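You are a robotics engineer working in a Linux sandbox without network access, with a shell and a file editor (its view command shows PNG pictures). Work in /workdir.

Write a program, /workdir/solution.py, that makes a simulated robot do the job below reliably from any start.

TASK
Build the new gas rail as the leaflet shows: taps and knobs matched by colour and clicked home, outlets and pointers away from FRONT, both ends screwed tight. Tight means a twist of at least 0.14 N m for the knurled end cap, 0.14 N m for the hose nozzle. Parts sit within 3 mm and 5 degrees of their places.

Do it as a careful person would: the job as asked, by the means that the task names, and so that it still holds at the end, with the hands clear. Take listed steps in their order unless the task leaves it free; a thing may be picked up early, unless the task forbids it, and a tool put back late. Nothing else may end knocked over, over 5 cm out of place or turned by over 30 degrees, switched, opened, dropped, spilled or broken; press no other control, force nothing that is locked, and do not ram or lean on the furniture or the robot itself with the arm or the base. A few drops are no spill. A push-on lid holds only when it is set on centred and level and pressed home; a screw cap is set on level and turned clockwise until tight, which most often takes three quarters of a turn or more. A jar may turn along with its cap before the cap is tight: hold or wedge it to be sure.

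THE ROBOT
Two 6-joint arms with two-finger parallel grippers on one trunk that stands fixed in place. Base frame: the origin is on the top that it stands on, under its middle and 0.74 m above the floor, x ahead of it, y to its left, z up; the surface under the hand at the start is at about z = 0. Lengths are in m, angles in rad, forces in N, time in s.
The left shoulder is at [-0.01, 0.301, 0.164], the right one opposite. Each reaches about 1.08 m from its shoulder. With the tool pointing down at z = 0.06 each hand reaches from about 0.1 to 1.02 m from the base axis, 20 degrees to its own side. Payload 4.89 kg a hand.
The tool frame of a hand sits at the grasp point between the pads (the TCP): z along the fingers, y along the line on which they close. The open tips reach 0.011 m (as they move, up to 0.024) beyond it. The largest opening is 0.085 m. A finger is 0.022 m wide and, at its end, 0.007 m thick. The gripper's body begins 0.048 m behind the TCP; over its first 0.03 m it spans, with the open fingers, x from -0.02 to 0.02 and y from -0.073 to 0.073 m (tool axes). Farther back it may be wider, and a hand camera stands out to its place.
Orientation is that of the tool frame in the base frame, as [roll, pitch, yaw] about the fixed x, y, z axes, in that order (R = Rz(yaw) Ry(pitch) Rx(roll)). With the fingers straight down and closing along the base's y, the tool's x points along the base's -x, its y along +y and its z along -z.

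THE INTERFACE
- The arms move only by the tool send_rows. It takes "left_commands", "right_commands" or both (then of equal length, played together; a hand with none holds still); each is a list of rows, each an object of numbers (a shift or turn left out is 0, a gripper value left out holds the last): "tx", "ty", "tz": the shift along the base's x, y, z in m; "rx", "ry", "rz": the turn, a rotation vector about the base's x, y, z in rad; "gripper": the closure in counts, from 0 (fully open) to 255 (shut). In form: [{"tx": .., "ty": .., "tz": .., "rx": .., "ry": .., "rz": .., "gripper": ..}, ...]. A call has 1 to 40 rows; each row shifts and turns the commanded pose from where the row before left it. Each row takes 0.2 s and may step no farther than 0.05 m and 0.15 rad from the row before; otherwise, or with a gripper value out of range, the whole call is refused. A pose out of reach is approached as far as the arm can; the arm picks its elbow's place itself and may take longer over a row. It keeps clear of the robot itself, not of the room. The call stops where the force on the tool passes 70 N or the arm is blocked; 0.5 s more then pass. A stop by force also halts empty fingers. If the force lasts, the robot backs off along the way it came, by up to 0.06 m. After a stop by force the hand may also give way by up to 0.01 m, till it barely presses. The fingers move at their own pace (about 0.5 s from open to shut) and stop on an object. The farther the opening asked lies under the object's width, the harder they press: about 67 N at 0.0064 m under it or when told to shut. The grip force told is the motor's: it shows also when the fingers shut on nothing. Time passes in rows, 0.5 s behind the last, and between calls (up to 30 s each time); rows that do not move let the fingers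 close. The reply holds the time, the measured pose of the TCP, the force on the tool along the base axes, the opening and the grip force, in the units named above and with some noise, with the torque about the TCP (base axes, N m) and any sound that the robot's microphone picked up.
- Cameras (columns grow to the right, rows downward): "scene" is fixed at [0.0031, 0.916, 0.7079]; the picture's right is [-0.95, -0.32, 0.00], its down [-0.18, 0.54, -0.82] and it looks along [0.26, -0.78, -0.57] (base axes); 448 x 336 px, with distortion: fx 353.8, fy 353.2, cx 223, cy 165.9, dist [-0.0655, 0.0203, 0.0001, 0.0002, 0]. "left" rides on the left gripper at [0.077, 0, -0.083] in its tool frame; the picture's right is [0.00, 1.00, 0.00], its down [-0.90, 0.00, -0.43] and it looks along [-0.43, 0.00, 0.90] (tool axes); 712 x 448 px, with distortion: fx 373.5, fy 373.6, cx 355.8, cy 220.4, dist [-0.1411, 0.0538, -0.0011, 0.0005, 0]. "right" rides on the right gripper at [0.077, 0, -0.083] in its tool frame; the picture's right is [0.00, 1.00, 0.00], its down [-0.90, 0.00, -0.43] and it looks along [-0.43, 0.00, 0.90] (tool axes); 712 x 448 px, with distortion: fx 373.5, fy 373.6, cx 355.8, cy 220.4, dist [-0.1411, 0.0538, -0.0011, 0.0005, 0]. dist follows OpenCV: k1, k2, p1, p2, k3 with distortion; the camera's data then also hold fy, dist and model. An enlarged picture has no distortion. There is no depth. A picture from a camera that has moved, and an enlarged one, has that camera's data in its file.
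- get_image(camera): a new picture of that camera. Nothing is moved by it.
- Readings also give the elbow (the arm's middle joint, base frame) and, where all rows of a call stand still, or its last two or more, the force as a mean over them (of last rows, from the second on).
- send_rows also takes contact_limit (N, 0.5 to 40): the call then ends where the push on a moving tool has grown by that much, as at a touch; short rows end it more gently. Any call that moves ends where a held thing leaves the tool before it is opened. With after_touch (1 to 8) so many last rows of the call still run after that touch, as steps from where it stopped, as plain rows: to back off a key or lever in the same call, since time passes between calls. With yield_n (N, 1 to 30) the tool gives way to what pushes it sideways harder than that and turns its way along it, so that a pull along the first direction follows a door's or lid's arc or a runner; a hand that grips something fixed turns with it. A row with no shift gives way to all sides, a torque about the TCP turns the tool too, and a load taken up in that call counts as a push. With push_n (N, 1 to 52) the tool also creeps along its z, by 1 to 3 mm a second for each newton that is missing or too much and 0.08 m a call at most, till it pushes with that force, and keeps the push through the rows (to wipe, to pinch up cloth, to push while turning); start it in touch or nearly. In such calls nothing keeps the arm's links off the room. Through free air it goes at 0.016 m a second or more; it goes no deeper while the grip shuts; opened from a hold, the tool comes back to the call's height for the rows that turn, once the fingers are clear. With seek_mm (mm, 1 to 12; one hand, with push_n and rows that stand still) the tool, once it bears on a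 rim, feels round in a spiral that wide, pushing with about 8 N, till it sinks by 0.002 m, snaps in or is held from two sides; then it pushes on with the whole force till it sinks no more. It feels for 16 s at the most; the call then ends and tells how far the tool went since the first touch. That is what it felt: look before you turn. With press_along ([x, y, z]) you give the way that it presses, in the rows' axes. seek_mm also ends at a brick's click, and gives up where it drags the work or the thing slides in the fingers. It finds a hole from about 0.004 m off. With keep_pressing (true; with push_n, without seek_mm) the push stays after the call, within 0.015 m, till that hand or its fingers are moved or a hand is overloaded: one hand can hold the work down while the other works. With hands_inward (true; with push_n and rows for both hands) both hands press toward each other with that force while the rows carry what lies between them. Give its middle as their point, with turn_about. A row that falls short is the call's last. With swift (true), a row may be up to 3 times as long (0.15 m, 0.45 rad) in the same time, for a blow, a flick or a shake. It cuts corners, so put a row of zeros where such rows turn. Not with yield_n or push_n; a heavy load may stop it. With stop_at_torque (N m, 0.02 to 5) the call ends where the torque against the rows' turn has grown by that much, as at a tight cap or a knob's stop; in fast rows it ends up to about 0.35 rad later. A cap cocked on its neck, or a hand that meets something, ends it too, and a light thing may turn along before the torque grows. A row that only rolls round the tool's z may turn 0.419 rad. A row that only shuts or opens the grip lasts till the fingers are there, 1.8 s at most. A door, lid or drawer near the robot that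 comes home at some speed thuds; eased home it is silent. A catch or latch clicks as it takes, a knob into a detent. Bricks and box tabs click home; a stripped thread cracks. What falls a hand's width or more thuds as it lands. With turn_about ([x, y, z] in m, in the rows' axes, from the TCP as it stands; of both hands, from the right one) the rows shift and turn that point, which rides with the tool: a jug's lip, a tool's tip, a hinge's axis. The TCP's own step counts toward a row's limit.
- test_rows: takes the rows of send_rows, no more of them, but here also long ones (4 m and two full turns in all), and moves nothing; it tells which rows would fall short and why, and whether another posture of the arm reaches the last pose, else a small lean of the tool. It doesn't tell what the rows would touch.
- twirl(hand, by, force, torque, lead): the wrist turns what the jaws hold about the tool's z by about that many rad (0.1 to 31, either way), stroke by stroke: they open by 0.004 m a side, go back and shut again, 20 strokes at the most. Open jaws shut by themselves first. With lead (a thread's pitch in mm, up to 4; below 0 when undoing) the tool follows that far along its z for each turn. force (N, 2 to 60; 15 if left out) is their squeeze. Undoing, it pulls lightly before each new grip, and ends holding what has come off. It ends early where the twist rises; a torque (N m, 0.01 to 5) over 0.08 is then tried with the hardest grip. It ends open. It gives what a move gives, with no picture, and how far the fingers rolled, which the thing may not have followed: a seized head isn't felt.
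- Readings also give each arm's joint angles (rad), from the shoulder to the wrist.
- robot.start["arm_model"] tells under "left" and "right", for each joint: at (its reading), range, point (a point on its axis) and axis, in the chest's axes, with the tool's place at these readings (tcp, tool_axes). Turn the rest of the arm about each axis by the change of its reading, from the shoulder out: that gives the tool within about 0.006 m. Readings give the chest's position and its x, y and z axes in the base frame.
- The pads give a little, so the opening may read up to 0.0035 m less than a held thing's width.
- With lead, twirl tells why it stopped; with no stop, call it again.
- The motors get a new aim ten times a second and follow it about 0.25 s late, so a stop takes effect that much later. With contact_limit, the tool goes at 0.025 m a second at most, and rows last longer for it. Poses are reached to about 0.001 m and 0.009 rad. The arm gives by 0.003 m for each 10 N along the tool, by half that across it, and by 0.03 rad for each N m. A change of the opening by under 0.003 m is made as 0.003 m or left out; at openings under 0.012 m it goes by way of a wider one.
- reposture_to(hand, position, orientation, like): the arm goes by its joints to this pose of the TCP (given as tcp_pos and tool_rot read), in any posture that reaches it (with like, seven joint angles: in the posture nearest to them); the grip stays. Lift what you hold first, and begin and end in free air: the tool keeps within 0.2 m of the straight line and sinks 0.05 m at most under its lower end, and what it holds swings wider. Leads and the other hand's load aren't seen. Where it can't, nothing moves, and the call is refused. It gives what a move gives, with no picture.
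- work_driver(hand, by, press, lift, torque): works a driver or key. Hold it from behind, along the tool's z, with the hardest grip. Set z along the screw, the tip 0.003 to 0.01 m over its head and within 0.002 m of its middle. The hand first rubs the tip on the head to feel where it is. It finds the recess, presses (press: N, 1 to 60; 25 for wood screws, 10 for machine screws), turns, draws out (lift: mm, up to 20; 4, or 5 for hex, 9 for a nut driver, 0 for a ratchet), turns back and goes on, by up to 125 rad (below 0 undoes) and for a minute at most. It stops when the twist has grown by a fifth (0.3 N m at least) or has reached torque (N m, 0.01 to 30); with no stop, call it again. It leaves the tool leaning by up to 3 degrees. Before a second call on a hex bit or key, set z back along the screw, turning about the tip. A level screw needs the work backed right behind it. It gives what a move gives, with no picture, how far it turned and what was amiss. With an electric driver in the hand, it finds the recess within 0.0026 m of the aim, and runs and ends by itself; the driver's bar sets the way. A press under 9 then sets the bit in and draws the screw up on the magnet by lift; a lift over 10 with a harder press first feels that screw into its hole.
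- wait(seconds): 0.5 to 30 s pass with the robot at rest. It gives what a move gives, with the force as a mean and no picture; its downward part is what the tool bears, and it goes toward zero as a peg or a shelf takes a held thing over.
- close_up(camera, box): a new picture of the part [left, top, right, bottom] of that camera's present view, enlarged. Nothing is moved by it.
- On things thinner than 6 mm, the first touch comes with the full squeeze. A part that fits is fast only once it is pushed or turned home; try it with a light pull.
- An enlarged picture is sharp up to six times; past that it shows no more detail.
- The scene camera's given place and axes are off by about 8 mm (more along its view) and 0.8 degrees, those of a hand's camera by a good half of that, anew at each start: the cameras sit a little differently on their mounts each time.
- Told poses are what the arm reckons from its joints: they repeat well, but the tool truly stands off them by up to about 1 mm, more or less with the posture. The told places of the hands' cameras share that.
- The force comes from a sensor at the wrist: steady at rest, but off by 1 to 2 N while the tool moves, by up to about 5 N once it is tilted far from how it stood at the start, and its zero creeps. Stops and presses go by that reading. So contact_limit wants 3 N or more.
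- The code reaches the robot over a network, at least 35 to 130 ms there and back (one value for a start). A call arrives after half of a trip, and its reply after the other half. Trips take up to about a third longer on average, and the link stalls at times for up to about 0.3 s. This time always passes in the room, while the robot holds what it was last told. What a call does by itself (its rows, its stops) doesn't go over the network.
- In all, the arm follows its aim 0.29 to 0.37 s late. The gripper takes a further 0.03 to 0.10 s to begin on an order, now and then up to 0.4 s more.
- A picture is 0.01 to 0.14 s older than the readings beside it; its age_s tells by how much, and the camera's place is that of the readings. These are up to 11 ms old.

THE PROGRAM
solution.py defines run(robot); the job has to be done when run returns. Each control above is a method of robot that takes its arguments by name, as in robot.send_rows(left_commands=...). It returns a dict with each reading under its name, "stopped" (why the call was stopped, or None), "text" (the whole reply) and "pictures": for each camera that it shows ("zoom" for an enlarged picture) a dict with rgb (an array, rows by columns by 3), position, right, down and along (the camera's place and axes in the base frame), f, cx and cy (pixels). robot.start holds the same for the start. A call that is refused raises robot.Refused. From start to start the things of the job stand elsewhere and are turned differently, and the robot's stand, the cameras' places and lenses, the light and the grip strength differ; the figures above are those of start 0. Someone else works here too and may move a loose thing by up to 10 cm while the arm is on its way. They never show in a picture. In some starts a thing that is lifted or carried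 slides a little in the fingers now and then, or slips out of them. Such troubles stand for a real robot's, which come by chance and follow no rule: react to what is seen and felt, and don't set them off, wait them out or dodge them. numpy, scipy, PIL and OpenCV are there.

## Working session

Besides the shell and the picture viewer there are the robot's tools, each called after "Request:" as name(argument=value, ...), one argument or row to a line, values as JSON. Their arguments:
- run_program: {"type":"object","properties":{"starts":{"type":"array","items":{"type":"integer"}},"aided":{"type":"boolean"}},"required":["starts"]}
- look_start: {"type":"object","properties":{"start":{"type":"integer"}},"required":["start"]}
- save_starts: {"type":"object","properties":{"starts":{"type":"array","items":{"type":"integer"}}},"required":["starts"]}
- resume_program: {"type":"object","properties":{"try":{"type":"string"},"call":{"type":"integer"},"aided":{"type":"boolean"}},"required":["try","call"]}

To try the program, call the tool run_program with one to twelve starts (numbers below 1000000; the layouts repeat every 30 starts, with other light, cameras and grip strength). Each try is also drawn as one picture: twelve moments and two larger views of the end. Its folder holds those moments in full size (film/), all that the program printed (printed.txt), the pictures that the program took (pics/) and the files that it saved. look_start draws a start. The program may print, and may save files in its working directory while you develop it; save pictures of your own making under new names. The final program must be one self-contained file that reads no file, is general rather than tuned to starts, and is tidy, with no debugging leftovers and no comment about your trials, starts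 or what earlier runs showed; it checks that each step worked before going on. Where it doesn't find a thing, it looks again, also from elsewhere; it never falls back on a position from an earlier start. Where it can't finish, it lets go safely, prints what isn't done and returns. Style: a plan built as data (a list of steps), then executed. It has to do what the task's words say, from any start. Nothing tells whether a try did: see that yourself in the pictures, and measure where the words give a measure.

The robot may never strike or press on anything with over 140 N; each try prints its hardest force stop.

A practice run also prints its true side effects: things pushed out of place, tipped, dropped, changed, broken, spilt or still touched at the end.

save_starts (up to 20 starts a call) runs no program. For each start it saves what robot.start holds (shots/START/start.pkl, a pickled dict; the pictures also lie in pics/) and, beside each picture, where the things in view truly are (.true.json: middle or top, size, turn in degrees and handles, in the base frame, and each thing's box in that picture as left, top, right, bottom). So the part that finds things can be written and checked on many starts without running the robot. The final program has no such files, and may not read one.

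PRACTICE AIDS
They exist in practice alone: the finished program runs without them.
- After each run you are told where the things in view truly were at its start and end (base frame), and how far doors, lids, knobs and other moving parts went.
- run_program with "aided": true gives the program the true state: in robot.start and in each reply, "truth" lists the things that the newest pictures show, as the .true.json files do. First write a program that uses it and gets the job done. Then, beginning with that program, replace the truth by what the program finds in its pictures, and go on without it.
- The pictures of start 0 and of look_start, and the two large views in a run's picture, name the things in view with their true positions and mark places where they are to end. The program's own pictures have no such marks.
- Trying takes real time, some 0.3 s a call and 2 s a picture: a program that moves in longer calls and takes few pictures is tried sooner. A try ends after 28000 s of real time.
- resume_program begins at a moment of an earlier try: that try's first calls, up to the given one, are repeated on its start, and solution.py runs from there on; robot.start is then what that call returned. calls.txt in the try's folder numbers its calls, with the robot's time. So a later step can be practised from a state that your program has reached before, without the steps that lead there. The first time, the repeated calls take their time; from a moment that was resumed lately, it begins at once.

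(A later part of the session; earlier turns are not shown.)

View /workdir/runs/002_start1/pics/000_left.png

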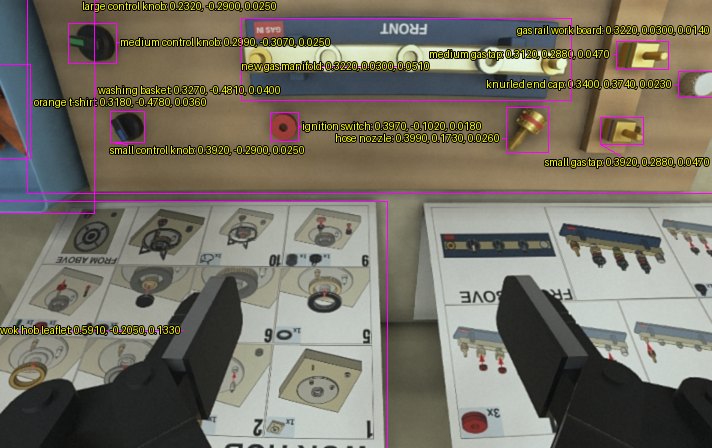

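```bash
cd /workdir && cat > tab.py <<'E'
import json,pickle,glob
for s in range(30):
    th={}
    for c in ['scene','left','right']:
        t=json.load(open(f'shots/{s}/pics/000_{c}.true.json'))['things']
        if len(t)>len(th): th=t
    d=pickle.load(open(f'shots/{s}/start.pkl','rb'))
    print('==',s,d['left_tcp_pos'],d['right_tcp_pos'],d['chest position'])
    print('   '+'; '.join(f"{x['name']} {x['centre']} y{x.get('yaw')} t{x.get('tilt')}" for x in th).replace('gas ','').replace('control ','').replace(', ',','))
E
python3 tab.py
```

```text
== 0 [0.4746, 0.0229, 0.2972] [0.56, -0.3953, 0.3649] [-0.0001, -0.0, 0.164]
   ignition switch [0.51,-0.181,0.018] y-104.0 t0; ignition switch [0.341,-0.13,0.018] y61.0 t0; small tap [0.442,0.338,0.047] y0.0 t0; small knob [0.442,-0.24,0.025] y-70.0 t0; medium tap [0.362,0.338,0.047] y0.0 t0; medium knob [0.362,-0.24,0.025] y-125.0 t0; large tap [0.282,0.338,0.047] y0.0 t0; large knob [0.282,-0.24,0.025] y-80.0 t0; knurled end cap [0.436,0.454,0.023] y124.0 t0; hose nozzle [0.512,0.194,0.026] y-52.0 t90; new manifold [0.372,0.08,0.051] y-90.0 t0; rail work board [0.372,0.08,0.014] y-90.0 t0; wok hob leaflet [0.641,-0.155,0.133] y-90.0 t0; orange t-shirt [0.368,-0.428,0.036] yNone tNone; rail leaflet [0.651,0.299,0.133] y-91.0 t0; washing basket [0.377,-0.431,0.04] y0.0 t0
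== 1 [0.3884, -0.015, 0.3589] [0.5041, -0.6055, 0.3069] [-0.0003, -0.0, 0.164]
   ignition switch [0.397,-0.102,0.018] y-145.0 t0; ignition switch [0.196,-0.121,0.018] y-171.0 t0; ignition switch [0.114,-0.259,0.006] y111.0 t0; small tap [0.392,0.288,0.047] y0.0 t0; small knob [0.392,-0.29,0.025] y-70.0 t0; medium tap [0.312,0.288,0.047] y0.0 t0; medium knob [0.299,-0.307,0.025] y168.0 t0; large tap [0.232,0.288,0.047] y0.0 t0; large knob [0.232,-0.29,0.025] y-80.0 t0; knurled end cap [0.34,0.374,0.023] y139.0 t0; hose nozzle [0.399,0.173,0.026] y-32.0 t90; new manifold [0.322,0.03,0.051] y-90.0 t0; orange t-shirt [0.318,-0.478,0.036] yNone tNone; washing basket [0.327,-0.481,0.04] y0.0 t0; rail work board [0.322,0.03,0.014] y-90.0 t0; wok hob leaflet [0.591,-0.205,0.133] y-90.0 t0
== 2 [0.5293, 0.1869, 0.36] [0.475, -0.2977, 0.3198] [0.0003, 0.0001, 0.164]
   ignition switch [0.416,0.086,0.018] y-107.0 t0; ignition switch [0.247,-0.123,0.018] y86.0 t0; ignition switch [0.153,-0.123,0.014] y95.0 t90; small tap [0.392,0.338,0.047] y0.0 t0; small knob [0.396,-0.259,0.025] y-164.0 t0; medium tap [0.312,0.338,0.047] y0.0 t0; medium knob [0.295,-0.259,0.025] y135.0 t0; large tap [0.232,0.338,0.047] y0.0 t0; large knob [0.232,-0.24,0.025] y-80.0 t0; knurled end cap [0.424,0.257,0.023] y-84.0 t0; hose nozzle [0.266,0.424,0.026] y-33.0 t90; wok hob leaflet [0.591,-0.155,0.133] y-90.0 t0; rail leaflet [0.601,0.332,0.133] y-90.0 t0; orange t-shirt [0.318,-0.428,0.036] yNone tNone; washing basket [0.327,-0.431,0.04] y0.0 t0; new manifold [0.322,0.08,0.051] y-90.0 t0
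== 3 [0.5586, 0.0495, 0.323] [0.4985, -0.4077, 0.3716] [-0.0001, -0.0002, 0.1639]
   ignition switch [0.474,0.095,0.018] y-32.0 t0; ignition switch [0.348,-0.221,0.018] y-32.0 t0; ignition switch [0.227,-0.228,0.018] y-5.0 t0; small tap [0.442,0.288,0.047] y0.0 t0; small knob [0.442,-0.29,0.025] y-70.0 t0; medium tap [0.362,0.288,0.047] y0.0 t0; medium knob [0.359,-0.282,0.025] y48.0 t0; large tap [0.282,0.288,0.047] y0.0 t0; large knob [0.282,-0.29,0.025] y-80.0 t0; knurled end cap [0.402,0.326,0.023] y-91.0 t0; hose nozzle [0.441,0.033,0.026] y95.0 t90; rail leaflet [0.641,0.265,0.133] y-90.0 t0; new manifold [0.372,0.03,0.051] y-90.0 t0; wok hob leaflet [0.641,-0.205,0.133] y-90.0 t0; orange t-shirt [0.368,-0.478,0.036] yNone tNone; rail work board [0.372,0.03,0.014] y-90.0 t0
== 4 [0.5564, 0.069, 0.3409] [0.5143, -0.4274, 0.3167] [0.0001, 0.0, 0.164]
   ignition switch [0.506,-0.098,0.018] y90.0 t0; ignition switch [0.315,-0.148,0.018] y89.0 t0; ignition switch [0.087,-0.222,0.006] y106.0 t0; small tap [0.442,0.338,0.047] y0.0 t0; small knob [0.442,-0.24,0.025] y-70.0 t0; medium tap [0.362,0.338,0.047] y0.0 t0; medium knob [0.362,-0.24,0.025] y-125.0 t0; large tap [0.282,0.338,0.047] y0.0 t0; knurled end cap [0.443,0.252,0.023] y-14.0 t0; hose nozzle [0.367,0.449,0.026] y121.0 t90; orange t-shirt [0.368,-0.428,0.036] yNone tNone; washing basket [0.377,-0.431,0.04] y0.0 t0; wok hob leaflet [0.641,-0.155,0.133] y-90.0 t0; new manifold [0.372,0.08,0.051] y-90.0 t0; rail leaflet [0.649,0.312,0.133] y-89.0 t0; rail work board [0.372,0.08,0.014] y-90.0 t0
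== 5 [0.4732, 0.0347, 0.3] [0.4738, -0.4486, 0.3067] [0.0, -0.0, 0.164]
   ignition switch [0.502,-0.067,0.018] y178.0 t0; ignition switch [0.337,-0.175,0.018] y-26.0 t0; ignition switch [0.208,-0.21,0.013] y103.0 t33; small tap [0.442,0.288,0.047] y0.0 t0; small knob [0.46,-0.288,0.025] y-10.0 t0; medium tap [0.362,0.288,0.047] y0.0 t0; medium knob [0.362,-0.29,0.025] y-125.0 t0; large tap [0.282,0.288,0.047] y0.0 t0; large knob [0.282,-0.29,0.025] y-80.0 t0; knurled end cap [0.483,0.173,0.023] y-106.0 t0; hose nozzle [0.476,0.394,0.026] y152.0 t90; new manifold [0.372,0.03,0.051] y-90.0 t0; orange t-shirt [0.368,-0.478,0.036] yNone tNone; washing basket [0.377,-0.481,0.04] y0.0 t0; rail work board [0.372,0.03,0.014] y-90.0 t0; rail leaflet [0.641,0.265,0.133] y-90.0 t0
== 6 [0.555, 0.08, 0.3598] [0.4927, -0.3762, 0.2818] [0.0001, -0.0, 0.1642]
   ignition switch [0.487,-0.037,0.018] y-156.0 t0; ignition switch [0.311,-0.172,0.018] y-159.0 t0; ignition switch [0.236,-0.158,0.018] y-36.0 t0; small tap [0.442,0.338,0.047] y0.0 t0; small knob [0.442,-0.24,0.025] y-70.0 t0; medium tap [0.362,0.338,0.047] y0.0 t0; medium knob [0.362,-0.24,0.025] y-125.0 t0; large tap [0.282,0.338,0.047] y0.0 t0; large knob [0.282,-0.24,0.025] y-80.0 t0; knurled end cap [0.326,0.46,0.023] y108.0 t0; hose nozzle [0.456,0.221,0.026] y55.0 t90; orange t-shirt [0.368,-0.428,0.036] yNone tNone; washing basket [0.377,-0.431,0.04] y0.0 t0; wok hob leaflet [0.641,-0.155,0.133] y-90.0 t0; new manifold [0.372,0.08,0.051] y-90.0 t0; rail work board [0.372,0.08,0.014] y-90.0 t0
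== 7 [0.5609, 0.0335, 0.2726] [0.5361, -0.4791, 0.3102] [0.0, 0.0001, 0.1642]
   ignition switch [0.414,-0.081,0.018] y-108.0 t0; ignition switch [0.334,-0.186,0.018] y-5.0 t0; small tap [0.392,0.288,0.047] y0.0 t0; small knob [0.372,-0.286,0.025] y-157.0 t0; medium tap [0.312,0.288,0.047] y0.0 t0; medium knob [0.312,-0.29,0.025] y-125.0 t0; large tap [0.232,0.288,0.047] y0.0 t0; large knob [0.232,-0.29,0.025] y-80.0 t0; knurled end cap [0.304,0.392,0.023] y9.0 t0; hose nozzle [0.383,0.338,0.026] y95.0 t90; rail leaflet [0.596,0.26,0.133] y-89.0 t0; wok hob leaflet [0.591,-0.205,0.133] y-90.0 t0; new manifold [0.322,0.03,0.051] y-90.0 t0; orange t-shirt [0.318,-0.478,0.036] yNone tNone; washing basket [0.327,-0.481,0.04] y0.0 t0; rail work board [0.322,0.03,0.014] y-90.0 t0
== 8 [0.5438, 0.1379, 0.3277] [0.5606, -0.3804, 0.374] [-0.0, 0.0, 0.1638]
   ignition switch [0.48,-0.018,0.018] y8.0 t0; ignition switch [0.328,-0.072,0.018] y-72.0 t0; ignition switch [0.224,-0.125,0.018] y-39.0 t0; small tap [0.442,0.388,0.047] y0.0 t0; small knob [0.442,-0.19,0.025] y-70.0 t0; medium tap [0.362,0.388,0.047] y0.0 t0; medium knob [0.367,-0.204,0.025] y-4.0 t0; large tap [0.282,0.388,0.047] y0.0 t0; large knob [0.266,-0.188,0.025] y36.0 t0; knurled end cap [0.36,0.466,0.023] y-66.0 t0; hose nozzle [0.47,0.227,0.026] y3.0 t90; new manifold [0.372,0.13,0.051] y-90.0 t0; rail leaflet [0.643,0.37,0.133] y-90.0 t0; wok hob leaflet [0.641,-0.105,0.133] y-90.0 t0; rail work board [0.372,0.13,0.014] y-90.0 t0; orange t-shirt [0.368,-0.378,0.036] yNone tNone
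== 9 [0.3838, -0.0595, 0.313] [0.4017, -0.5553, 0.3374] [0.0001, 0.0001, 0.164]
   ignition switch [0.455,-0.272,0.018] y15.0 t0; ignition switch [0.249,-0.207,0.018] y67.0 t0; ignition switch [0.14,-0.199,0.006] y85.0 t0; small tap [0.392,0.238,0.047] y0.0 t0; small knob [0.392,-0.34,0.025] y-70.0 t0; medium tap [0.312,0.238,0.047] y0.0 t0; medium knob [0.312,-0.34,0.025] y-125.0 t0; large tap [0.232,0.238,0.047] y0.0 t0; large knob [0.232,-0.34,0.025] y-80.0 t0; knurled end cap [0.45,0.319,0.023] y-112.0 t0; hose nozzle [0.42,0.075,0.026] y159.0 t90; new manifold [0.322,-0.02,0.051] y-90.0 t0; orange t-shirt [0.318,-0.528,0.036] yNone tNone; rail work board [0.322,-0.02,0.014] y-90.0 t0; washing basket [0.327,-0.531,0.04] y0.0 t0; wok hob leaflet [0.591,-0.255,0.133] y-90.0 t0
== 10 [0.5465, 0.125, 0.3423] [0.6369, -0.4209, 0.2976] [0.0001, 0.0001, 0.164]
   ignition switch [0.436,0.061,0.018] y-116.0 t0; ignition switch [0.293,-0.123,0.018] y-110.0 t0; ignition switch [0.194,-0.087,0.018] y-114.0 t0; small tap [0.392,0.338,0.047] y0.0 t0; small knob [0.392,-0.24,0.025] y-70.0 t0; medium tap [0.312,0.338,0.047] y0.0 t0; medium knob [0.312,-0.24,0.025] y-125.0 t0; large tap [0.232,0.338,0.047] y0.0 t0; large knob [0.232,-0.24,0.025] y-80.0 t0; knurled end cap [0.326,0.475,0.023] y-92.0 t0; hose nozzle [0.347,0.392,0.026] y-154.0 t90; rail leaflet [0.597,0.285,0.133] y-92.0 t0; wok hob leaflet [0.591,-0.155,0.133] y-90.0 t0; new manifold [0.322,0.08,0.051] y-90.0 t0; rail work board [0.322,0.08,0.014] y-90.0 t0; orange t-shirt [0.318,-0.428,0.036] yNone tNone
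== 11 [0.6136, 0.2455, 0.3028] [0.6024, -0.313, 0.3435] [-0.0001, 0.0, 0.1639]
   ignition switch [0.447,0.192,0.018] y-96.0 t0; ignition switch [0.337,-0.078,0.018] y-176.0 t0; ignition switch [0.255,-0.064,0.018] y169.0 t0; small tap [0.442,0.388,0.047] y0.0 t0; small knob [0.442,-0.19,0.025] y-70.0 t0; medium tap [0.362,0.388,0.047] y0.0 t0; medium knob [0.362,-0.19,0.025] y-125.0 t0; large tap [0.282,0.388,0.047] y0.0 t0; large knob [0.282,-0.19,0.025] y-80.0 t0; knurled end cap [0.308,0.439,0.023] y-102.0 t0; hose nozzle [0.473,0.26,0.026] y86.0 t90; rail leaflet [0.646,0.333,0.133] y-89.0 t0; wok hob leaflet [0.641,-0.105,0.133] y-90.0 t0; new manifold [0.372,0.13,0.051] y-90.0 t0; orange t-shirt [0.368,-0.378,0.036] yNone tNone; rail work board [0.372,0.13,0.014] y-90.0 t0
== 12 [0.6409, 0.0931, 0.2857] [0.5105, -0.4322, 0.366] [0.0001, 0.0, 0.1641]
   ignition switch [0.461,0.118,0.018] y122.0 t0; ignition switch [0.299,-0.117,0.018] y-104.0 t0; ignition switch [0.252,-0.225,0.018] y-123.0 t0; small tap [0.442,0.288,0.047] y0.0 t0; small knob [0.442,-0.29,0.025] y-70.0 t0; medium tap [0.362,0.288,0.047] y0.0 t0; medium knob [0.362,-0.29,0.025] y-125.0 t0; large tap [0.282,0.288,0.047] y0.0 t0; large knob [0.282,-0.29,0.025] y-80.0 t0; knurled end cap [0.41,0.232,0.023] y8.0 t0; hose nozzle [0.491,0.209,0.026] y-123.0 t90; rail leaflet [0.641,0.265,0.133] y-90.0 t0; wok hob leaflet [0.641,-0.205,0.133] y-90.0 t0; orange t-shirt [0.368,-0.478,0.036] yNone tNone; new manifold [0.372,0.03,0.051] y-90.0 t0; washing basket [0.377,-0.481,0.04] y0.0 t0
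== 13 [0.5921, 0.3288, 0.2966] [0.4977, -0.2583, 0.3435] [-0.0002, 0.0, 0.1641]
   ignition switch [0.439,0.131,0.018] y147.0 t0; ignition switch [0.273,-0.071,0.018] y159.0 t0; small tap [0.392,0.388,0.047] y0.0 t0; small knob [0.402,-0.21,0.025] y141.0 t0; medium tap [0.312,0.388,0.047] y0.0 t0; medium knob [0.312,-0.19,0.025] y-125.0 t0; large tap [0.232,0.388,0.047] y0.0 t0; large knob [0.232,-0.19,0.025] y-80.0 t0; knurled end cap [0.277,0.44,0.023] y43.0 t0; hose nozzle [0.351,0.566,0.014] y113.0 t89; rail leaflet [0.602,0.381,0.133] y-90.0 t0; wok hob leaflet [0.591,-0.105,0.133] y-90.0 t0; orange t-shirt [0.318,-0.378,0.036] yNone tNone; washing basket [0.327,-0.381,0.04] y0.0 t0; new manifold [0.322,0.13,0.051] y-90.0 t0; rail work board [0.322,0.13,0.014] y-90.0 t0
== 14 [0.3883, 0.0018, 0.3707] [0.467, -0.5405, 0.2773] [0.0001, 0.0001, 0.1639]
   ignition switch [0.434,-0.086,0.018] y32.0 t0; ignition switch [0.294,-0.275,0.018] y27.0 t0; ignition switch [0.178,-0.256,0.018] y-67.0 t0; small tap [0.392,0.238,0.047] y0.0 t0; small knob [0.392,-0.34,0.025] y-70.0 t0; medium tap [0.312,0.238,0.047] y0.0 t0; medium knob [0.327,-0.341,0.025] y43.0 t0; large tap [0.232,0.238,0.047] y0.0 t0; large knob [0.232,-0.34,0.025] y-80.0 t0; knurled end cap [0.441,0.347,0.023] y-23.0 t0; hose nozzle [0.398,0.293,0.026] y62.0 t90; orange t-shirt [0.318,-0.528,0.036] yNone tNone; washing basket [0.327,-0.531,0.04] y0.0 t0; new manifold [0.322,-0.02,0.051] y-90.0 t0; wok hob leaflet [0.591,-0.255,0.133] y-90.0 t0; rail work board [0.322,-0.02,0.014] y-90.0 t0
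== 15 [0.3854, -0.0479, 0.319] [0.4677, -0.4812, 0.3427] [0.0, 0.0001, 0.1639]
   ignition switch [0.488,-0.148,0.018] y147.0 t0; ignition switch [0.294,-0.21,0.018] y69.0 t0; ignition switch [0.221,-0.285,0.018] y-20.0 t0; small tap [0.442,0.288,0.047] y0.0 t0; small knob [0.442,-0.29,0.025] y-70.0 t0; medium tap [0.362,0.288,0.047] y0.0 t0; medium knob [0.357,-0.27,0.025] y148.0 t0; large tap [0.282,0.288,0.047] y0.0 t0; large knob [0.282,-0.29,0.025] y-80.0 t0; knurled end cap [0.469,0.398,0.023] y-30.0 t0; hose nozzle [0.502,0.047,0.026] y74.0 t90; new manifold [0.372,0.03,0.051] y-90.0 t0; orange t-shirt [0.368,-0.478,0.036] yNone tNone; rail work board [0.372,0.03,0.014] y-90.0 t0; washing basket [0.377,-0.481,0.04] y0.0 t0; wok hob leaflet [0.641,-0.205,0.133] y-90.0 t0
== 16 [0.551, 0.1045, 0.2965] [0.6222, -0.4045, 0.2825] [-0.0001, -0.0002, 0.164]
   ignition switch [0.511,0.091,0.018] y60.0 t0; ignition switch [0.361,-0.223,0.018] y-179.0 t0; ignition switch [0.251,-0.161,0.018] y-179.0 t0; small tap [0.442,0.288,0.047] y0.0 t0; small knob [0.439,-0.309,0.025] y55.0 t0; medium tap [0.362,0.288,0.047] y0.0 t0; medium knob [0.371,-0.308,0.025] y-146.0 t0; large tap [0.282,0.288,0.047] y0.0 t0; large knob [0.282,-0.29,0.025] y-80.0 t0; knurled end cap [0.498,0.195,0.023] y-67.0 t0; hose nozzle [0.368,0.394,0.026] y-144.0 t90; wok hob leaflet [0.641,-0.205,0.133] y-90.0 t0; rail leaflet [0.649,0.293,0.133] y-90.0 t0; new manifold [0.372,0.03,0.051] y-90.0 t0; rail work board [0.372,0.03,0.014] y-90.0 t0; orange t-shirt [0.368,-0.478,0.036] yNone tNone
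== 17 [0.625, 0.2414, 0.3044] [0.6038, -0.3235, 0.3152] [-0.0001, 0.0, 0.164]
   ignition switch [0.465,0.173,0.018] y4.0 t0; ignition switch [0.242,-0.032,0.018] y38.0 t0; ignition switch [0.16,-0.219,0.006] y132.0 t0; small tap [0.442,0.388,0.047] y0.0 t0; small knob [0.442,-0.19,0.025] y-70.0 t0; medium tap [0.362,0.388,0.047] y0.0 t0; medium knob [0.348,-0.185,0.025] y7.0 t0; large knob [0.282,-0.19,0.025] y-80.0 t0; knurled end cap [0.418,0.332,0.023] y156.0 t0; hose nozzle [0.474,0.303,0.026] y-88.0 t90; rail leaflet [0.648,0.374,0.133] y-89.0 t0; wok hob leaflet [0.641,-0.105,0.133] y-90.0 t0; orange t-shirt [0.368,-0.378,0.036] yNone tNone; washing basket [0.377,-0.381,0.04] y0.0 t0; new manifold [0.372,0.13,0.051] y-90.0 t0; rail work board [0.372,0.13,0.014] y-90.0 t0
== 18 [0.4668, 0.0853, 0.3706] [0.6025, -0.4535, 0.3363] [-0.0001, 0.0001, 0.1641]
   ignition switch [0.502,-0.067,0.018] y72.0 t0; ignition switch [0.268,-0.127,0.018] y-79.0 t0; ignition switch [0.226,-0.224,0.018] y-13.0 t0; small tap [0.442,0.288,0.047] y0.0 t0; small knob [0.426,-0.306,0.025] y-72.0 t0; medium tap [0.362,0.288,0.047] y0.0 t0; medium knob [0.362,-0.29,0.025] y-125.0 t0; large tap [0.282,0.288,0.047] y0.0 t0; large knob [0.282,-0.29,0.025] y-80.0 t0; knurled end cap [0.417,0.375,0.023] y-5.0 t0; hose nozzle [0.391,0.471,0.014] y76.0 t89; new manifold [0.372,0.03,0.051] y-90.0 t0; wok hob leaflet [0.641,-0.205,0.133] y-90.0 t0; rail leaflet [0.642,0.244,0.133] y-91.0 t0; rail work board [0.372,0.03,0.014] y-90.0 t0; orange t-shirt [0.368,-0.478,0.036] yNone tNone
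== 19 [0.5291, 0.1873, 0.3699] [0.471, -0.3046, 0.2932] [0.0001, 0.0, 0.164]
   ignition switch [0.404,0.007,0.018] y135.0 t0; ignition switch [0.227,-0.028,0.018] y-45.0 t0; ignition switch [0.205,-0.132,0.018] y118.0 t0; small tap [0.392,0.388,0.047] y0.0 t0; small knob [0.392,-0.19,0.025] y-70.0 t0; medium tap [0.312,0.388,0.047] y0.0 t0; medium knob [0.312,-0.19,0.025] y-125.0 t0; large tap [0.232,0.388,0.047] y0.0 t0; large knob [0.232,-0.19,0.025] y-80.0 t0; knurled end cap [0.382,0.558,0.013] y6.0 t87; hose nozzle [0.437,0.305,0.026] y121.0 t90; orange t-shirt [0.318,-0.378,0.036] yNone tNone; wok hob leaflet [0.591,-0.105,0.133] y-90.0 t0; washing basket [0.327,-0.381,0.04] y0.0 t0; rail leaflet [0.6,0.358,0.133] y-91.0 t0; new manifold [0.322,0.13,0.051] y-90.0 t0
== 20 [0.5533, 0.0921, 0.2854] [0.5672, -0.4231, 0.2714] [-0.0, -0.0001, 0.1639]
   ignition switch [0.496,-0.06,0.018] y172.0 t0; ignition switch [0.167,-0.133,0.006] y-104.0 t0; ignition switch [0.211,-0.221,0.014] y90.0 t43; small tap [0.442,0.288,0.047] y0.0 t0; small knob [0.435,-0.266,0.025] y30.0 t0; medium tap [0.362,0.288,0.047] y0.0 t0; medium knob [0.355,-0.275,0.025] y99.0 t0; large tap [0.282,0.288,0.047] y0.0 t0; large knob [0.263,-0.282,0.025] y76.0 t0; knurled end cap [0.337,0.416,0.023] y17.0 t0; hose nozzle [0.462,0.412,0.026] y-12.0 t85; rail leaflet [0.641,0.265,0.133] y-90.0 t0; wok hob leaflet [0.641,-0.205,0.133] y-90.0 t0; orange t-shirt [0.368,-0.478,0.036] yNone tNone; new manifold [0.372,0.03,0.051] y-90.0 t0; washing basket [0.377,-0.481,0.04] y0.0 t0
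== 21 [0.5607, -0.0132, 0.3092] [0.2923, -0.768, 0.3385] [-0.0001, -0.0001, 0.1641]
   ignition switch [0.415,-0.046,0.018] y-50.0 t0; ignition switch [0.229,-0.218,0.018] y11.0 t0; ignition switch [0.177,-0.32,0.018] y96.0 t0; small tap [0.392,0.188,0.047] y0.0 t0; small knob [0.404,-0.385,0.025] y-98.0 t0; medium tap [0.312,0.188,0.047] y0.0 t0; medium knob [0.312,-0.39,0.025] y-125.0 t0; large tap [0.232,0.188,0.047] y0.0 t0; large knob [0.232,-0.39,0.025] y-80.0 t0; knurled end cap [0.221,0.312,0.023] y-107.0 t0; hose nozzle [0.442,0.216,0.026] y-33.0 t90; rail leaflet [0.591,0.165,0.133] y-90.0 t0; orange t-shirt [0.318,-0.578,0.036] yNone tNone; new manifold [0.322,-0.07,0.051] y-90.0 t0; washing basket [0.327,-0.581,0.04] y0.0 t0; wok hob leaflet [0.591,-0.305,0.133] y-90.0 t0
== 22 [0.39, 0.6571, 0.4077] [0.6125, -0.3261, 0.3168] [0.0001, 0.0001, 0.164]
   ignition switch [0.31,-0.084,0.018] y98.0 t0; ignition switch [0.153,-0.224,0.011] y-142.0 t26; small tap [0.392,0.388,0.047] y0.0 t0; small knob [0.401,-0.199,0.025] y-52.0 t0; medium tap [0.312,0.388,0.047] y0.0 t0; medium knob [0.312,-0.19,0.025] y-125.0 t0; large tap [0.232,0.388,0.047] y0.0 t0; large knob [0.232,-0.19,0.025] y-80.0 t0; knurled end cap [0.333,0.524,0.023] y8.0 t0; hose nozzle [0.433,0.466,0.026] y180.0 t90; wok hob leaflet [0.591,-0.105,0.133] y-90.0 t0; checked tea towel [0.355,0.67,0.021] yNone tNone; orange t-shirt [0.318,-0.378,0.036] yNone tNone; washing basket [0.327,-0.381,0.04] y0.0 t0
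== 23 [0.4735, -0.0333, 0.2802] [0.4426, -0.4791, 0.3343] [-0.0002, -0.0001, 0.164]
   ignition switch [0.456,-0.386,0.018] y114.0 t0; ignition switch [0.29,-0.238,0.018] y-26.0 t0; ignition switch [0.184,-0.206,0.018] y-167.0 t0; small tap [0.392,0.238,0.047] y0.0 t0; small knob [0.38,-0.33,0.025] y-50.0 t0; medium tap [0.312,0.238,0.047] y0.0 t0; medium knob [0.297,-0.34,0.025] y175.0 t0; large tap [0.232,0.238,0.047] y0.0 t0; large knob [0.232,-0.34,0.025] y-80.0 t0; knurled end cap [0.297,0.358,0.023] y20.0 t0; hose nozzle [0.361,0.374,0.026] y-23.0 t90; new manifold [0.322,-0.02,0.051] y-90.0 t0; rail work board [0.322,-0.02,0.014] y-90.0 t0; wok hob leaflet [0.591,-0.255,0.133] y-90.0 t0; orange t-shirt [0.318,-0.528,0.036] yNone tNone; rail leaflet [0.591,0.215,0.133] y-90.0 t0
== 24 [0.5891, 0.2364, 0.3288] [0.5047, -0.2458, 0.3764] [0.0001, 0.0002, 0.1639]
   ignition switch [0.497,0.082,0.018] y-167.0 t0; ignition switch [0.321,-0.072,0.018] y48.0 t0; small tap [0.442,0.388,0.047] y0.0 t0; small knob [0.446,-0.203,0.025] y74.0 t0; medium tap [0.362,0.388,0.047] y0.0 t0; medium knob [0.362,-0.19,0.025] y-125.0 t0; large tap [0.282,0.388,0.047] y0.0 t0; large knob [0.282,-0.19,0.025] y-80.0 t0; knurled end cap [0.508,0.311,0.023] y129.0 t0; hose nozzle [0.459,0.284,0.026] y10.0 t90; rail leaflet [0.641,0.365,0.133] y-90.0 t0; wok hob leaflet [0.641,-0.105,0.133] y-90.0 t0; new manifold [0.372,0.13,0.051] y-90.0 t0; orange t-shirt [0.368,-0.378,0.036] yNone tNone; rail work board [0.372,0.13,0.014] y-90.0 t0; washing basket [0.377,-0.381,0.04] y0.0 t0
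== 25 [0.3876, -0.0235, 0.3784] [0.4746, -0.3941, 0.2862] [0.0001, 0.0, 0.1641]
   ignition switch [0.499,-0.292,0.018] y4.0 t0; ignition switch [0.362,-0.2,0.018] y-90.0 t0; ignition switch [0.241,-0.158,0.018] y-112.0 t0; small tap [0.442,0.288,0.047] y0.0 t0; small knob [0.45,-0.277,0.025] y-101.0 t0; medium tap [0.362,0.288,0.047] y0.0 t0; medium knob [0.362,-0.29,0.025] y-125.0 t0; large tap [0.282,0.288,0.047] y0.0 t0; large knob [0.282,-0.29,0.025] y-80.0 t0; knurled end cap [0.465,0.454,0.013] y-3.0 t87; hose nozzle [0.472,0.191,0.026] y-174.0 t90; orange t-shirt [0.368,-0.478,0.036] yNone tNone; washing basket [0.377,-0.481,0.04] y0.0 t0; wok hob leaflet [0.641,-0.205,0.133] y-90.0 t0; new manifold [0.372,0.03,0.051] y-90.0 t0; rail work board [0.372,0.03,0.014] y-90.0 t0
== 26 [0.4744, -0.0197, 0.2886] [0.3931, -0.4886, 0.3652] [-0.0001, 0.0001, 0.164]
   ignition switch [0.486,-0.267,0.018] y-4.0 t0; ignition switch [0.225,-0.222,0.018] y10.0 t0; small tap [0.442,0.188,0.047] y0.0 t0; small knob [0.442,-0.39,0.025] y-70.0 t0; medium tap [0.362,0.188,0.047] y0.0 t0; medium knob [0.362,-0.39,0.025] y-125.0 t0; large tap [0.282,0.188,0.047] y0.0 t0; large knob [0.282,-0.39,0.025] y-80.0 t0; knurled end cap [0.308,0.312,0.023] y114.0 t0; hose nozzle [0.464,0.063,0.026] y-168.0 t90; new manifold [0.372,-0.07,0.051] y-90.0 t0; rail work board [0.372,-0.07,0.014] y-90.0 t0; orange t-shirt [0.368,-0.578,0.036] yNone tNone; rail leaflet [0.644,0.218,0.133] y-90.0 t0; washing basket [0.377,-0.581,0.04] y0.0 t0; wok hob leaflet [0.641,-0.305,0.133] y-90.0 t0
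== 27 [0.4576, 0.4302, 0.3237] [0.4611, -0.5192, 0.2753] [-0.0, -0.0001, 0.164]
   ignition switch [0.332,-0.33,0.018] y-88.0 t0; ignition switch [0.205,-0.113,0.018] y-162.0 t0; ignition switch [0.23,-0.178,0.018] y32.0 t0; small tap [0.392,0.288,0.047] y0.0 t0; small knob [0.382,-0.282,0.025] y74.0 t0; medium tap [0.312,0.288,0.047] y0.0 t0; medium knob [0.3,-0.28,0.025] y173.0 t0; large knob [0.232,-0.29,0.025] y-80.0 t0; knurled end cap [0.319,0.414,0.023] y99.0 t0; hose nozzle [0.406,0.172,0.026] y-77.0 t90; orange t-shirt [0.318,-0.478,0.036] yNone tNone; washing basket [0.327,-0.481,0.04] y0.0 t0; rail leaflet [0.593,0.274,0.133] y-89.0 t0; checked tea towel [0.355,0.57,0.021] yNone tNone; wok hob leaflet [0.591,-0.205,0.133] y-90.0 t0
== 28 [0.4653, 0.0962, 0.3598] [0.5489, -0.378, 0.3129] [-0.0, 0.0, 0.164]
   ignition switch [0.504,-0.116,0.018] y35.0 t0; ignition switch [0.357,-0.185,0.018] y-2.0 t0; ignition switch [0.211,-0.139,0.014] y105.0 t42; small tap [0.442,0.288,0.047] y0.0 t0; small knob [0.442,-0.29,0.025] y-70.0 t0; medium tap [0.362,0.288,0.047] y0.0 t0; medium knob [0.344,-0.294,0.025] y-22.0 t0; large tap [0.282,0.288,0.047] y0.0 t0; large knob [0.282,-0.29,0.025] y-80.0 t0; knurled end cap [0.495,0.423,0.023] y-129.0 t0; hose nozzle [0.33,0.373,0.026] y11.0 t90; wok hob leaflet [0.641,-0.205,0.133] y-90.0 t0; new manifold [0.372,0.03,0.051] y-90.0 t0; orange t-shirt [0.368,-0.478,0.036] yNone tNone; washing basket [0.377,-0.481,0.04] y0.0 t0; rail leaflet [0.642,0.246,0.133] y-90.0 t0
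== 29 [0.3857, -0.0464, 0.3463] [0.5294, -0.519, 0.3358] [-0.0, 0.0001, 0.1639]
   ignition switch [0.474,-0.184,0.018] y-122.0 t0; ignition switch [0.299,-0.165,0.018] y-136.0 t0; ignition switch [0.212,-0.221,0.014] y154.0 t46; small tap [0.442,0.288,0.047] y0.0 t0; small knob [0.423,-0.295,0.025] y73.0 t0; medium tap [0.362,0.288,0.047] y0.0 t0; medium knob [0.362,-0.29,0.025] y-125.0 t0; large tap [0.282,0.288,0.047] y0.0 t0; large knob [0.264,-0.293,0.025] y179.0 t0; knurled end cap [0.417,0.429,0.023] y13.0 t0; hose nozzle [0.447,0.081,0.026] y132.0 t90; new manifold [0.372,0.03,0.051] y-90.0 t0; orange t-shirt [0.368,-0.478,0.036] yNone tNone; washing basket [0.377,-0.481,0.04] y0.0 t0; rail work board [0.372,0.03,0.014] y-90.0 t0; wok hob leaflet [0.641,-0.205,0.133] y-90.0 t0
```

```bash
cd /workdir && mkdir -p v && python3 -c "
import cv2,numpy as np
for k in range(2):
    ims=[cv2.putText(cv2.imread(f'shots/{s}/pics/000_scene.png'),str(s),(5,25),0,0.8,(0,255,255),2) for s in range(k*16,min(30,k*16+16))]
    while len(ims)<16: ims.append(ims[0]*0)
    cv2.imwrite(f'v/scene{k}.png',np.vstack([np.hstack(ims[i*4:i*4+4]) for i in range(4)]))
"
```

```text
(no output)
```

View /workdir/v/scene0.png

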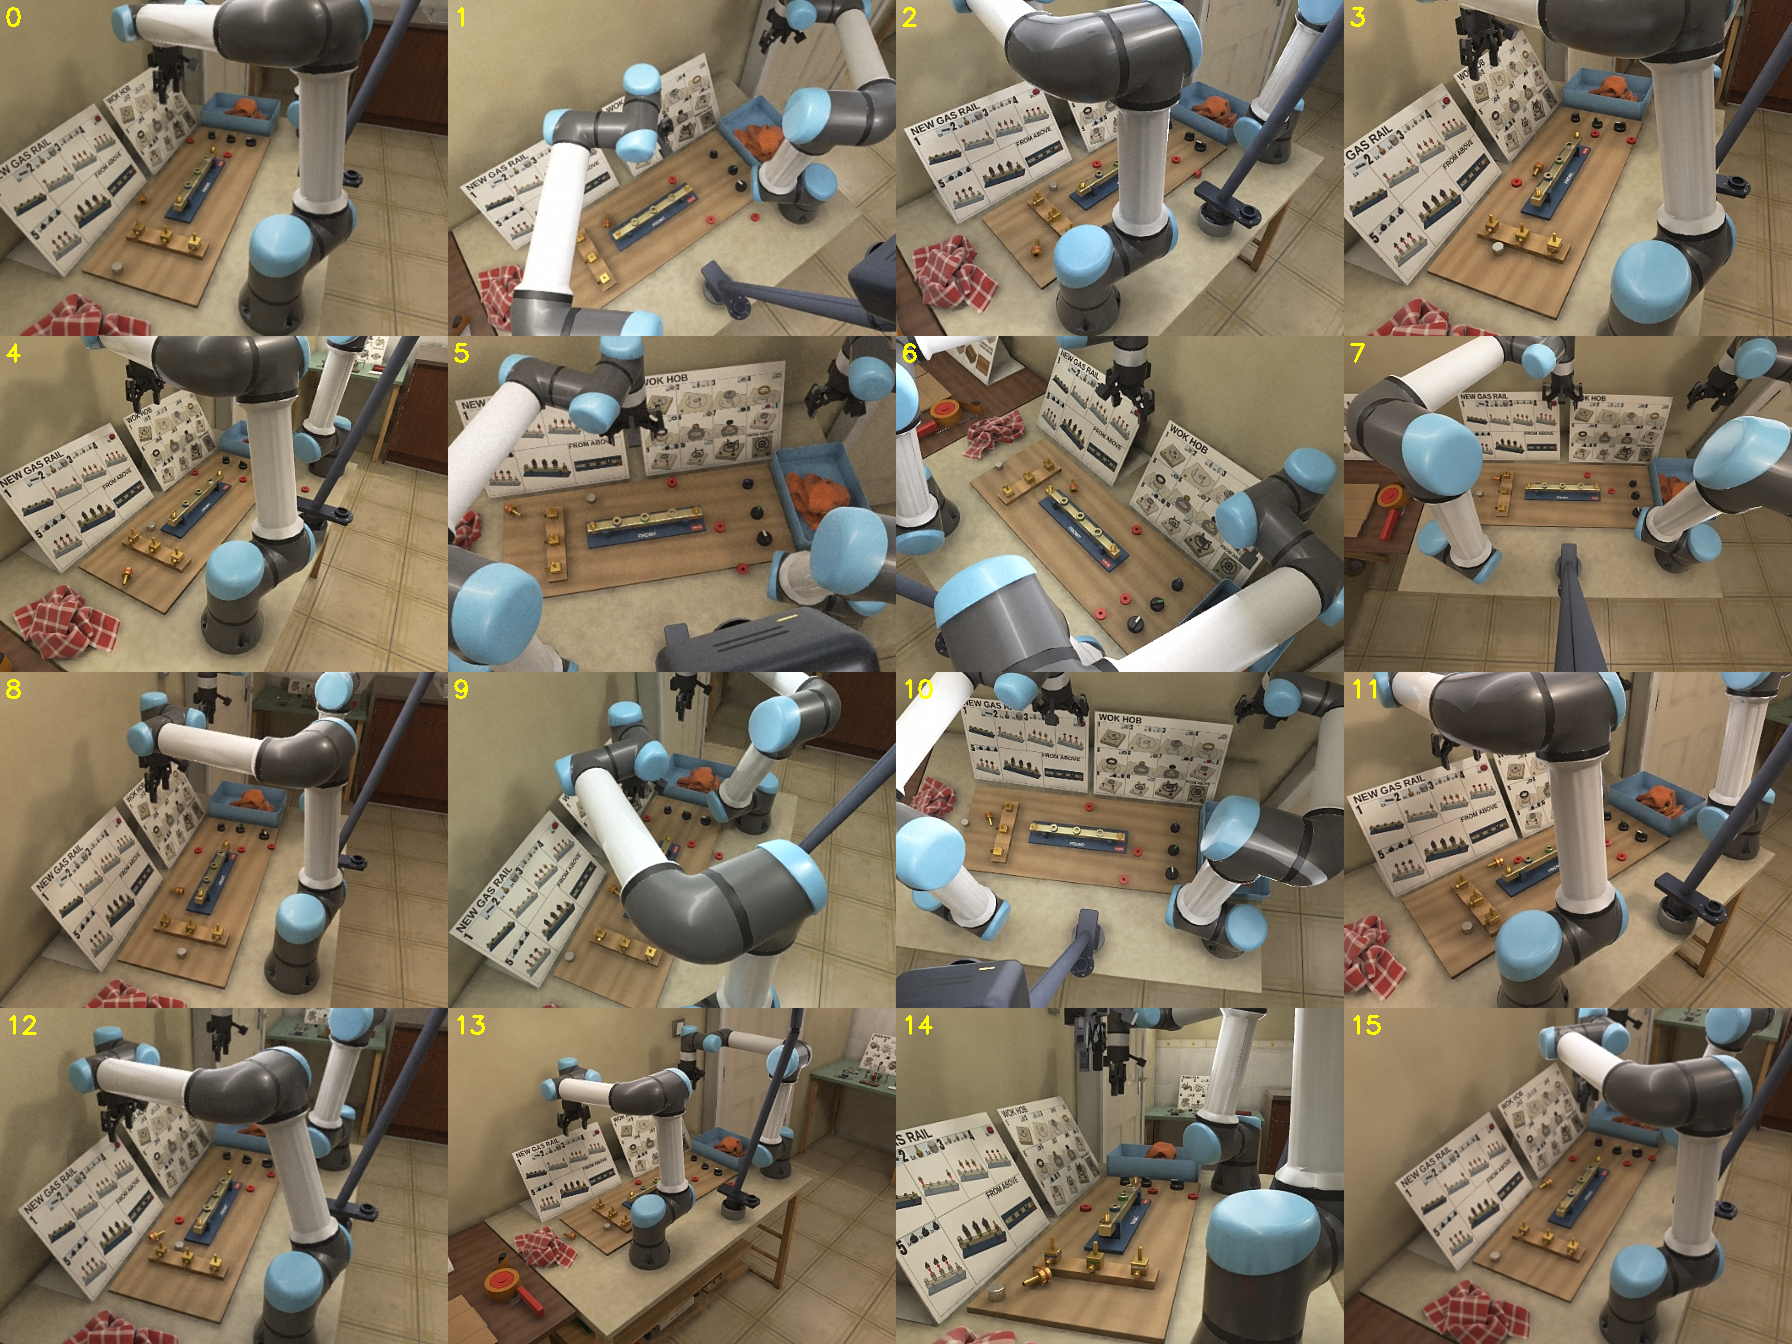

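```bash
cd /workdir && cat > devlib.py <<'E'
import numpy as np, cv2, pickle
from scipy.spatial.transform import Rotation as Rot
np.set_printoptions(precision=4, suppress=True, linewidth=160)
def rx(a): return Rot.from_rotvec([a,0,0]).as_matrix()
def ry(a): return Rot.from_rotvec([0,a,0]).as_matrix()
def rz(a): return Rot.from_rotvec([0,0,a]).as_matrix()
DOWN=np.diag([-1.,1,-1])
D=np.radians
class Dev:
    def __init__(s,robot):
        s.r=robot; s.last=robot.start
    def pose(s,h):
        return np.array(s.last[h+'_tcp_pos']),Rot.from_euler('xyz',s.last[h+'_tool_rot']).as_matrix()
    def show(s,h,tag=''):
        l=s.last
        print(tag,'t',l['time'],'p',l[h+'_tcp_pos'],'r',np.degrees(l[h+'_tool_rot']).round(1),'F',l[h+'_ft_force'],'T',l[h+'_ft_torque'],'w',l[h+'_gripper_width'],'gf',l[h+'_finger_force'],'q',l[h+'_joint angles'],'STOP' if l['stopped'] else '',l['stopped'] or '')
    def call(s,name,**k):
        s.last=getattr(s.r,name)(**k); return s.last
    def rows(s,h,rows,**k):
        return s.call('send_rows',**{h+'_commands':rows},**k)
    def move(s,h,p=None,R=None,g=None,step=0.04,turn=0.13,**k):
        p0,R0=s.pose(h)
        dp=np.zeros(3) if p is None else np.array(p)-p0
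        dr=np.zeros(3) if R is None else Rot.from_matrix(R@R0.T).as_rotvec()
        n=int(max(1,np.ceil(np.linalg.norm(dp)/step),np.ceil(np.linalg.norm(dr)/turn)))
        row=dict(zip(['tx','ty','tz','rx','ry','rz'],map(float,np.r_[dp,dr]/n)))
        if g is not None: row['gripper']=g
        while n>0:
            s.rows(h,[row]*min(n,40),**k); n-=40
        return s.last
    def grip(s,h,g):
        return s.rows(h,[{'gripper':g}])
    def pic(s,c,name=None):
        r=s.r.get_image(camera=c); p=r['pictures'][c]
        if name: cv2.imwrite(name+'.png',p['rgb'][...,::-1])
        return p
    def zoom(s,c,box,name=None):
        r=s.r.close_up(camera=c,box=[int(b) for b in box]); p=r['pictures']['zoom']
        if name: cv2.imwrite(name+'.png',p['rgb'][...,::-1])
        return p
def project(p,X):
    X=np.atleast_2d(X)-p['position']
    z=X@p['along']; x=X@p['right']/z; y=X@p['down']/z
    k=p.get('dist')
    if k is not None:
        r2=x*x+y*y; g=1+k[0]*r2+k[1]*r2*r2
        x,y=x*g+2*k[2]*x*y+k[3]*(r2+2*x*x),y*g+k[2]*(r2+2*y*y)+2*k[3]*x*y
    return np.c_[p['f']*x+p['cx'],p.get('fy',p['f'])*y+p['cy']]
E
cat > solution.py <<'E'
import sys; sys.path.insert(0,'/workdir')
from devlib import *
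def run(robot):
    d=Dev(robot)
    d.move('left',[0.47,0.30,0.30],ry(D(-28))@DOWN); d.show('left')
    print(d.last['text']); print(d.last.keys(), d.last.get('pictures',{}).keys())
    p=d.pic('left')
    c=project(p,[[0.56,0.09,0],[0.56,0.51,0],[0.70,0.09,0.265],[0.70,0.51,0.265]]); print(c)
    x0,y0=c.min(0); x1,y1=c.max(0)
    z=d.zoom('left',[max(x0,0),max(y0,0),min(x1,711),min(y1,447)]); print({a:(b.shape if a=='rgb' else b) for a,b in z.items()})
    for i in range(3):
        for j in range(2):
            w=(x1-x0)/3;h=(y1-y0)/2
            d.zoom('left',[max(0,x0+i*w-15),max(0,y0+j*h-15),min(711,x0+(i+1)*w+15),min(447,y0+(j+1)*h+15)])
    d.move('left',[0.33,0.08,0.22],DOWN); d.show('left')
    d.pic('left')
    d.move('left',[0.33,0.35,0.18],DOWN); d.show('left')
    d.pic('left')
    d.move('right',[0.33,-0.2,0.2],DOWN); d.show('right')
    d.pic('right')
E
```

```text
(no output)
```

Request:
run_program(
  starts=[0],
  aided=true,
)

```text
start 0: the program ran to its end; ended at 10 s after 15 calls; force stops 0; side effects: none; picture: runs/004_start0/film.png
truly, at the start (base frame, m): ignition switch middle [0.51, -0.181, 0.018], turned -104.0 degrees; ignition switch middle [0.341, -0.13, 0.018], turned 61.0 degrees; small gas tap middle [0.442, 0.338, 0.047], turned 0.0 degrees; small control knob middle [0.442, -0.24, 0.025], turned -70.0 degrees; medium gas tap middle [0.362, 0.338, 0.047], turned 0.0 degrees; medium control knob middle [0.362, -0.24, 0.025], turned -125.0 degrees; large gas tap middle [0.282, 0.338, 0.047], turned 0.0 degrees; large control knob middle [0.282, -0.24, 0.025], turned -80.0 degrees; knurled end cap middle [0.436, 0.454, 0.023], turned 124.0 degrees; hose nozzle middle [0.512, 0.194, 0.026],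 turned -52.0 degrees; new gas manifold middle [0.372, 0.08, 0.051], turned -90.0 degrees; gas rail work board middle [0.372, 0.08, 0.014], turned -90.0 degrees; wok hob leaflet middle [0.641, -0.155, 0.133], turned -90.0 degrees; orange t-shirt middle [0.368, -0.428, 0.036], its own corners (two of the hem, then the upper outer ends) [[0.372, -0.507, 0.005], [0.364, -0.435, 0.005], [0.466, -0.379, 0.005], [0.291, -0.483, 0.005]], the middle of its top edge [0.391, -0.344, 0.009], 21% lying open; gas rail leaflet middle [0.651, 0.299, 0.133], turned -91.0 degrees; washing basket middle [0.377, -0.431, 0.04], turned 0.0 degrees
truly, at the end (base frame, m): ignition switch middle [0.51, -0.181, 0.018], turned -104.0 degrees; ignition switch middle [0.341, -0.13, 0.018], turned 61.0 degrees; small gas tap middle [0.442, 0.338, 0.047], turned 0.0 degrees; small control knob middle [0.442, -0.24, 0.025], turned -70.0 degrees; medium gas tap middle [0.362, 0.338, 0.047], turned 0.0 degrees; medium control knob middle [0.362, -0.24, 0.025], turned -125.0 degrees; large gas tap middle [0.282, 0.338, 0.047], turned 0.0 degrees; large control knob middle [0.282, -0.24, 0.025], turned -80.0 degrees; knurled end cap middle [0.436, 0.454, 0.023], turned 124.0 degrees; hose nozzle middle [0.512, 0.194, 0.026], turned -52.0 degrees; orange t-shirt middle [0.368, -0.428, 0.036], its own corners (two of the hem, then the upper outer ends) [[0.372, -0.507, 0.005], [0.364, -0.435, 0.005], [0.466, -0.379, 0.005], [0.291, -0.483, 0.005]], the middle of its top edge [0.391, -0.344, 0.009], 21% lying open; washing basket middle [0.377, -0.431, 0.04], turned 0.0 degrees; new gas manifold middle [0.372, 0.08, 0.051], turned -90.0 degrees; gas rail work board middle [0.372, 0.08, 0.014], turned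 -90.0 degrees; checked tea towel middle [0.405, 0.62, 0.021], its own corners [[0.261, 0.62, 0.001], [0.417, 0.556, 0.001], [0.503, 0.685, 0.001], [0.367, 0.663, 0.004]], 22% lying open; wok hob leaflet middle [0.641, -0.155, 0.133], turned -90.0 degrees
 t 2.1 p [0.4695, 0.2996, 0.2994] r [-179.8   27.8  179.9] F [0.7, -0.7, 0.2] T [0.1, 0.08, 0.09] w 0.0852 gf 0.1 q [-0.051, -0.442, 0.0, 2.22, 2.264, 1.543, -0.047]  
time: 2.1
left_tcp_pos: [0.4695, 0.2996, 0.2994]
left_tool_rot: [-3.138, 0.485, 3.14]
left_ft_force: [0.7, -0.7, 0.2]
left_ft_torque: [0.1, 0.08, 0.09]
left_gripper_width: 0.0852
left_finger_force: 0.1
left_joint angles: [-0.051, -0.442, 0.0, 2.22, 2.264, 1.543, -0.047]
left_elbow: [-0.121, 0.4041, 0.548]
right_tcp_pos: [0.56, -0.3953, 0.3648]
right_tool_rot: [-3.14, 0.002, -3.14]
right_ft_force: [0.3, 0.3, 0.1]
right_ft_torque: [-0.04, 0.04, 0.01]
right_gripper_width: 0.0852
right_finger_force: 0.1
right_joint angles: [-0.22, -0.023, 0.0, 1.546, 1.525, 1.573, -0.222]
right_elbow: [0.0519, -0.411, 0.5889]
left joints allow a turn about the tool's z of: [2.967, -2.967]
chest position: [-0.0001, -0.0, 0.164]
chest axes: [[1.0, 0.0001, 0.0], [-0.0001, 1.0, 0.0], [0.0, 0.0, 1.0]]
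dict_keys(['stopped', 'text', 'time', 'left_tcp_pos', 'left_tool_rot', 'left_ft_force', 'left_ft_torque', 'left_gripper_width', 'left_finger_force', 'left_joint angles', 'left_elbow', 'right_tcp_pos', 'right_tool_rot', 'right_ft_force', 'right_ft_torque', 'right_gripper_width', 'right_finger_force', 'right_joint angles', 'right_elbow', "left joints allow a turn about the tool's z of", 'chest position', 'chest axes', 'truth', 'pictures']) dict_keys([])
[[152.186   72.8933]
 [563.0279  71.3156]
 [125.5364 380.2931]
 [590.8809 380.7073]]
{'position': array([0.3626, 0.3005, 0.3367]), 'right': array([ 0.0047,  1.    , -0.0011]), 'down': array([ 0.599 , -0.0019,  0.8008]), 'along': array([ 0.8008, -0.0045, -0.599 ]), 'f': 505.5, 'cx': 353.7, 'cy': 216.1, 'age_s': 0.114, 'rgb': (449, 712, 3)}
 t 5.0 p [0.33, 0.0802, 0.2207] r [ 179.6    0.5 -179.8] F [0.3, 0.8, 0.2] T [-0.12, 0.06, 0.0] w 0.0852 gf 0.1 q [0.592, -0.14, 0.0, 2.028, 1.89, 1.581, 0.595]  
 t 7.2 p [0.3296, 0.349, 0.1799] r [-179.7   -0.2 -179.9] F [0.8, 0.4, 0.6] T [-0.05, 0.12, 0.0] w 0.0852 gf 0.1 q [-0.248, -0.586, 0.0, 2.403, 1.813, 1.566, -0.248]  
 t 9.8 p [0.3291, -0.2004, 0.2] r [-179.8    0.2 -180. ] F [-0.1, -0.1, 0.2] T [0.02, -0.02, 0.0] w 0.0852 gf 0.1 q [0.291, -0.368, 0.0, 2.246, 1.88, 1.576, 0.291]
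```

```bash
cd /workdir/runs/004_start0 && ls . pics && cat calls.txt | cut -c1-200 && python3 -c "
import cv2,glob,numpy as np
fs=sorted(glob.glob('pics/*zoom*.png')); print(fs)
ims=[cv2.rotate(cv2.imread(f),cv2.ROTATE_180) for f in fs]
print([i.shape for i in ims])
cv2.imwrite('/workdir/v/leaf.png',cv2.resize(ims[0],None,fx=1.5,fy=1.5))
t=[cv2.resize(i,(600,600)) for i in ims[1:]]
cv2.imwrite('/workdir/v/leaf2.png',np.vstack([np.hstack([t[5],t[3],t[1]]),np.hstack([t[4],t[2],t[0]])]))
"
```

```text
.:
calls.txt
film
film.png
pics
printed.txt
solution.py

pics:
000_left.json
000_left.png
000_right.json
000_right.png
000_scene.json
000_scene.png
002_left.json
002_left.png
003_zoom.json
003_zoom.png
004_zoom.json
004_zoom.png
005_zoom.json
005_zoom.png
006_zoom.json
006_zoom.png
007_zoom.json
007_zoom.png
008_zoom.json
008_zoom.png
009_zoom.json
009_zoom.png
011_left.json
011_left.png
014_left.json
014_left.png
016_right.json
016_right.png
1 2.1 s send_rows
2 2.2 s get_image
3 2.3 s close_up
4 2.4 s close_up
5 2.5 s close_up
6 2.6 s close_up
7 2.7 s close_up
8 2.8 s close_up
9 2.9 s close_up
10 5.0 s send_rows
11 5.1 s get_image
12 7.2 s send_rows
13 7.3 s get_image
14 9.8 s send_rows
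15 9.9 s get_image
['pics/003_zoom.png', 'pics/004_zoom.png', 'pics/005_zoom.png', 'pics/006_zoom.png', 'pics/007_zoom.png', 'pics/008_zoom.png', 'pics/009_zoom.png']
[(449, 712, 3), (449, 712, 3), (449, 712, 3), (449, 712, 3), (449, 712, 3), (449, 712, 3), (449, 712, 3)]
```

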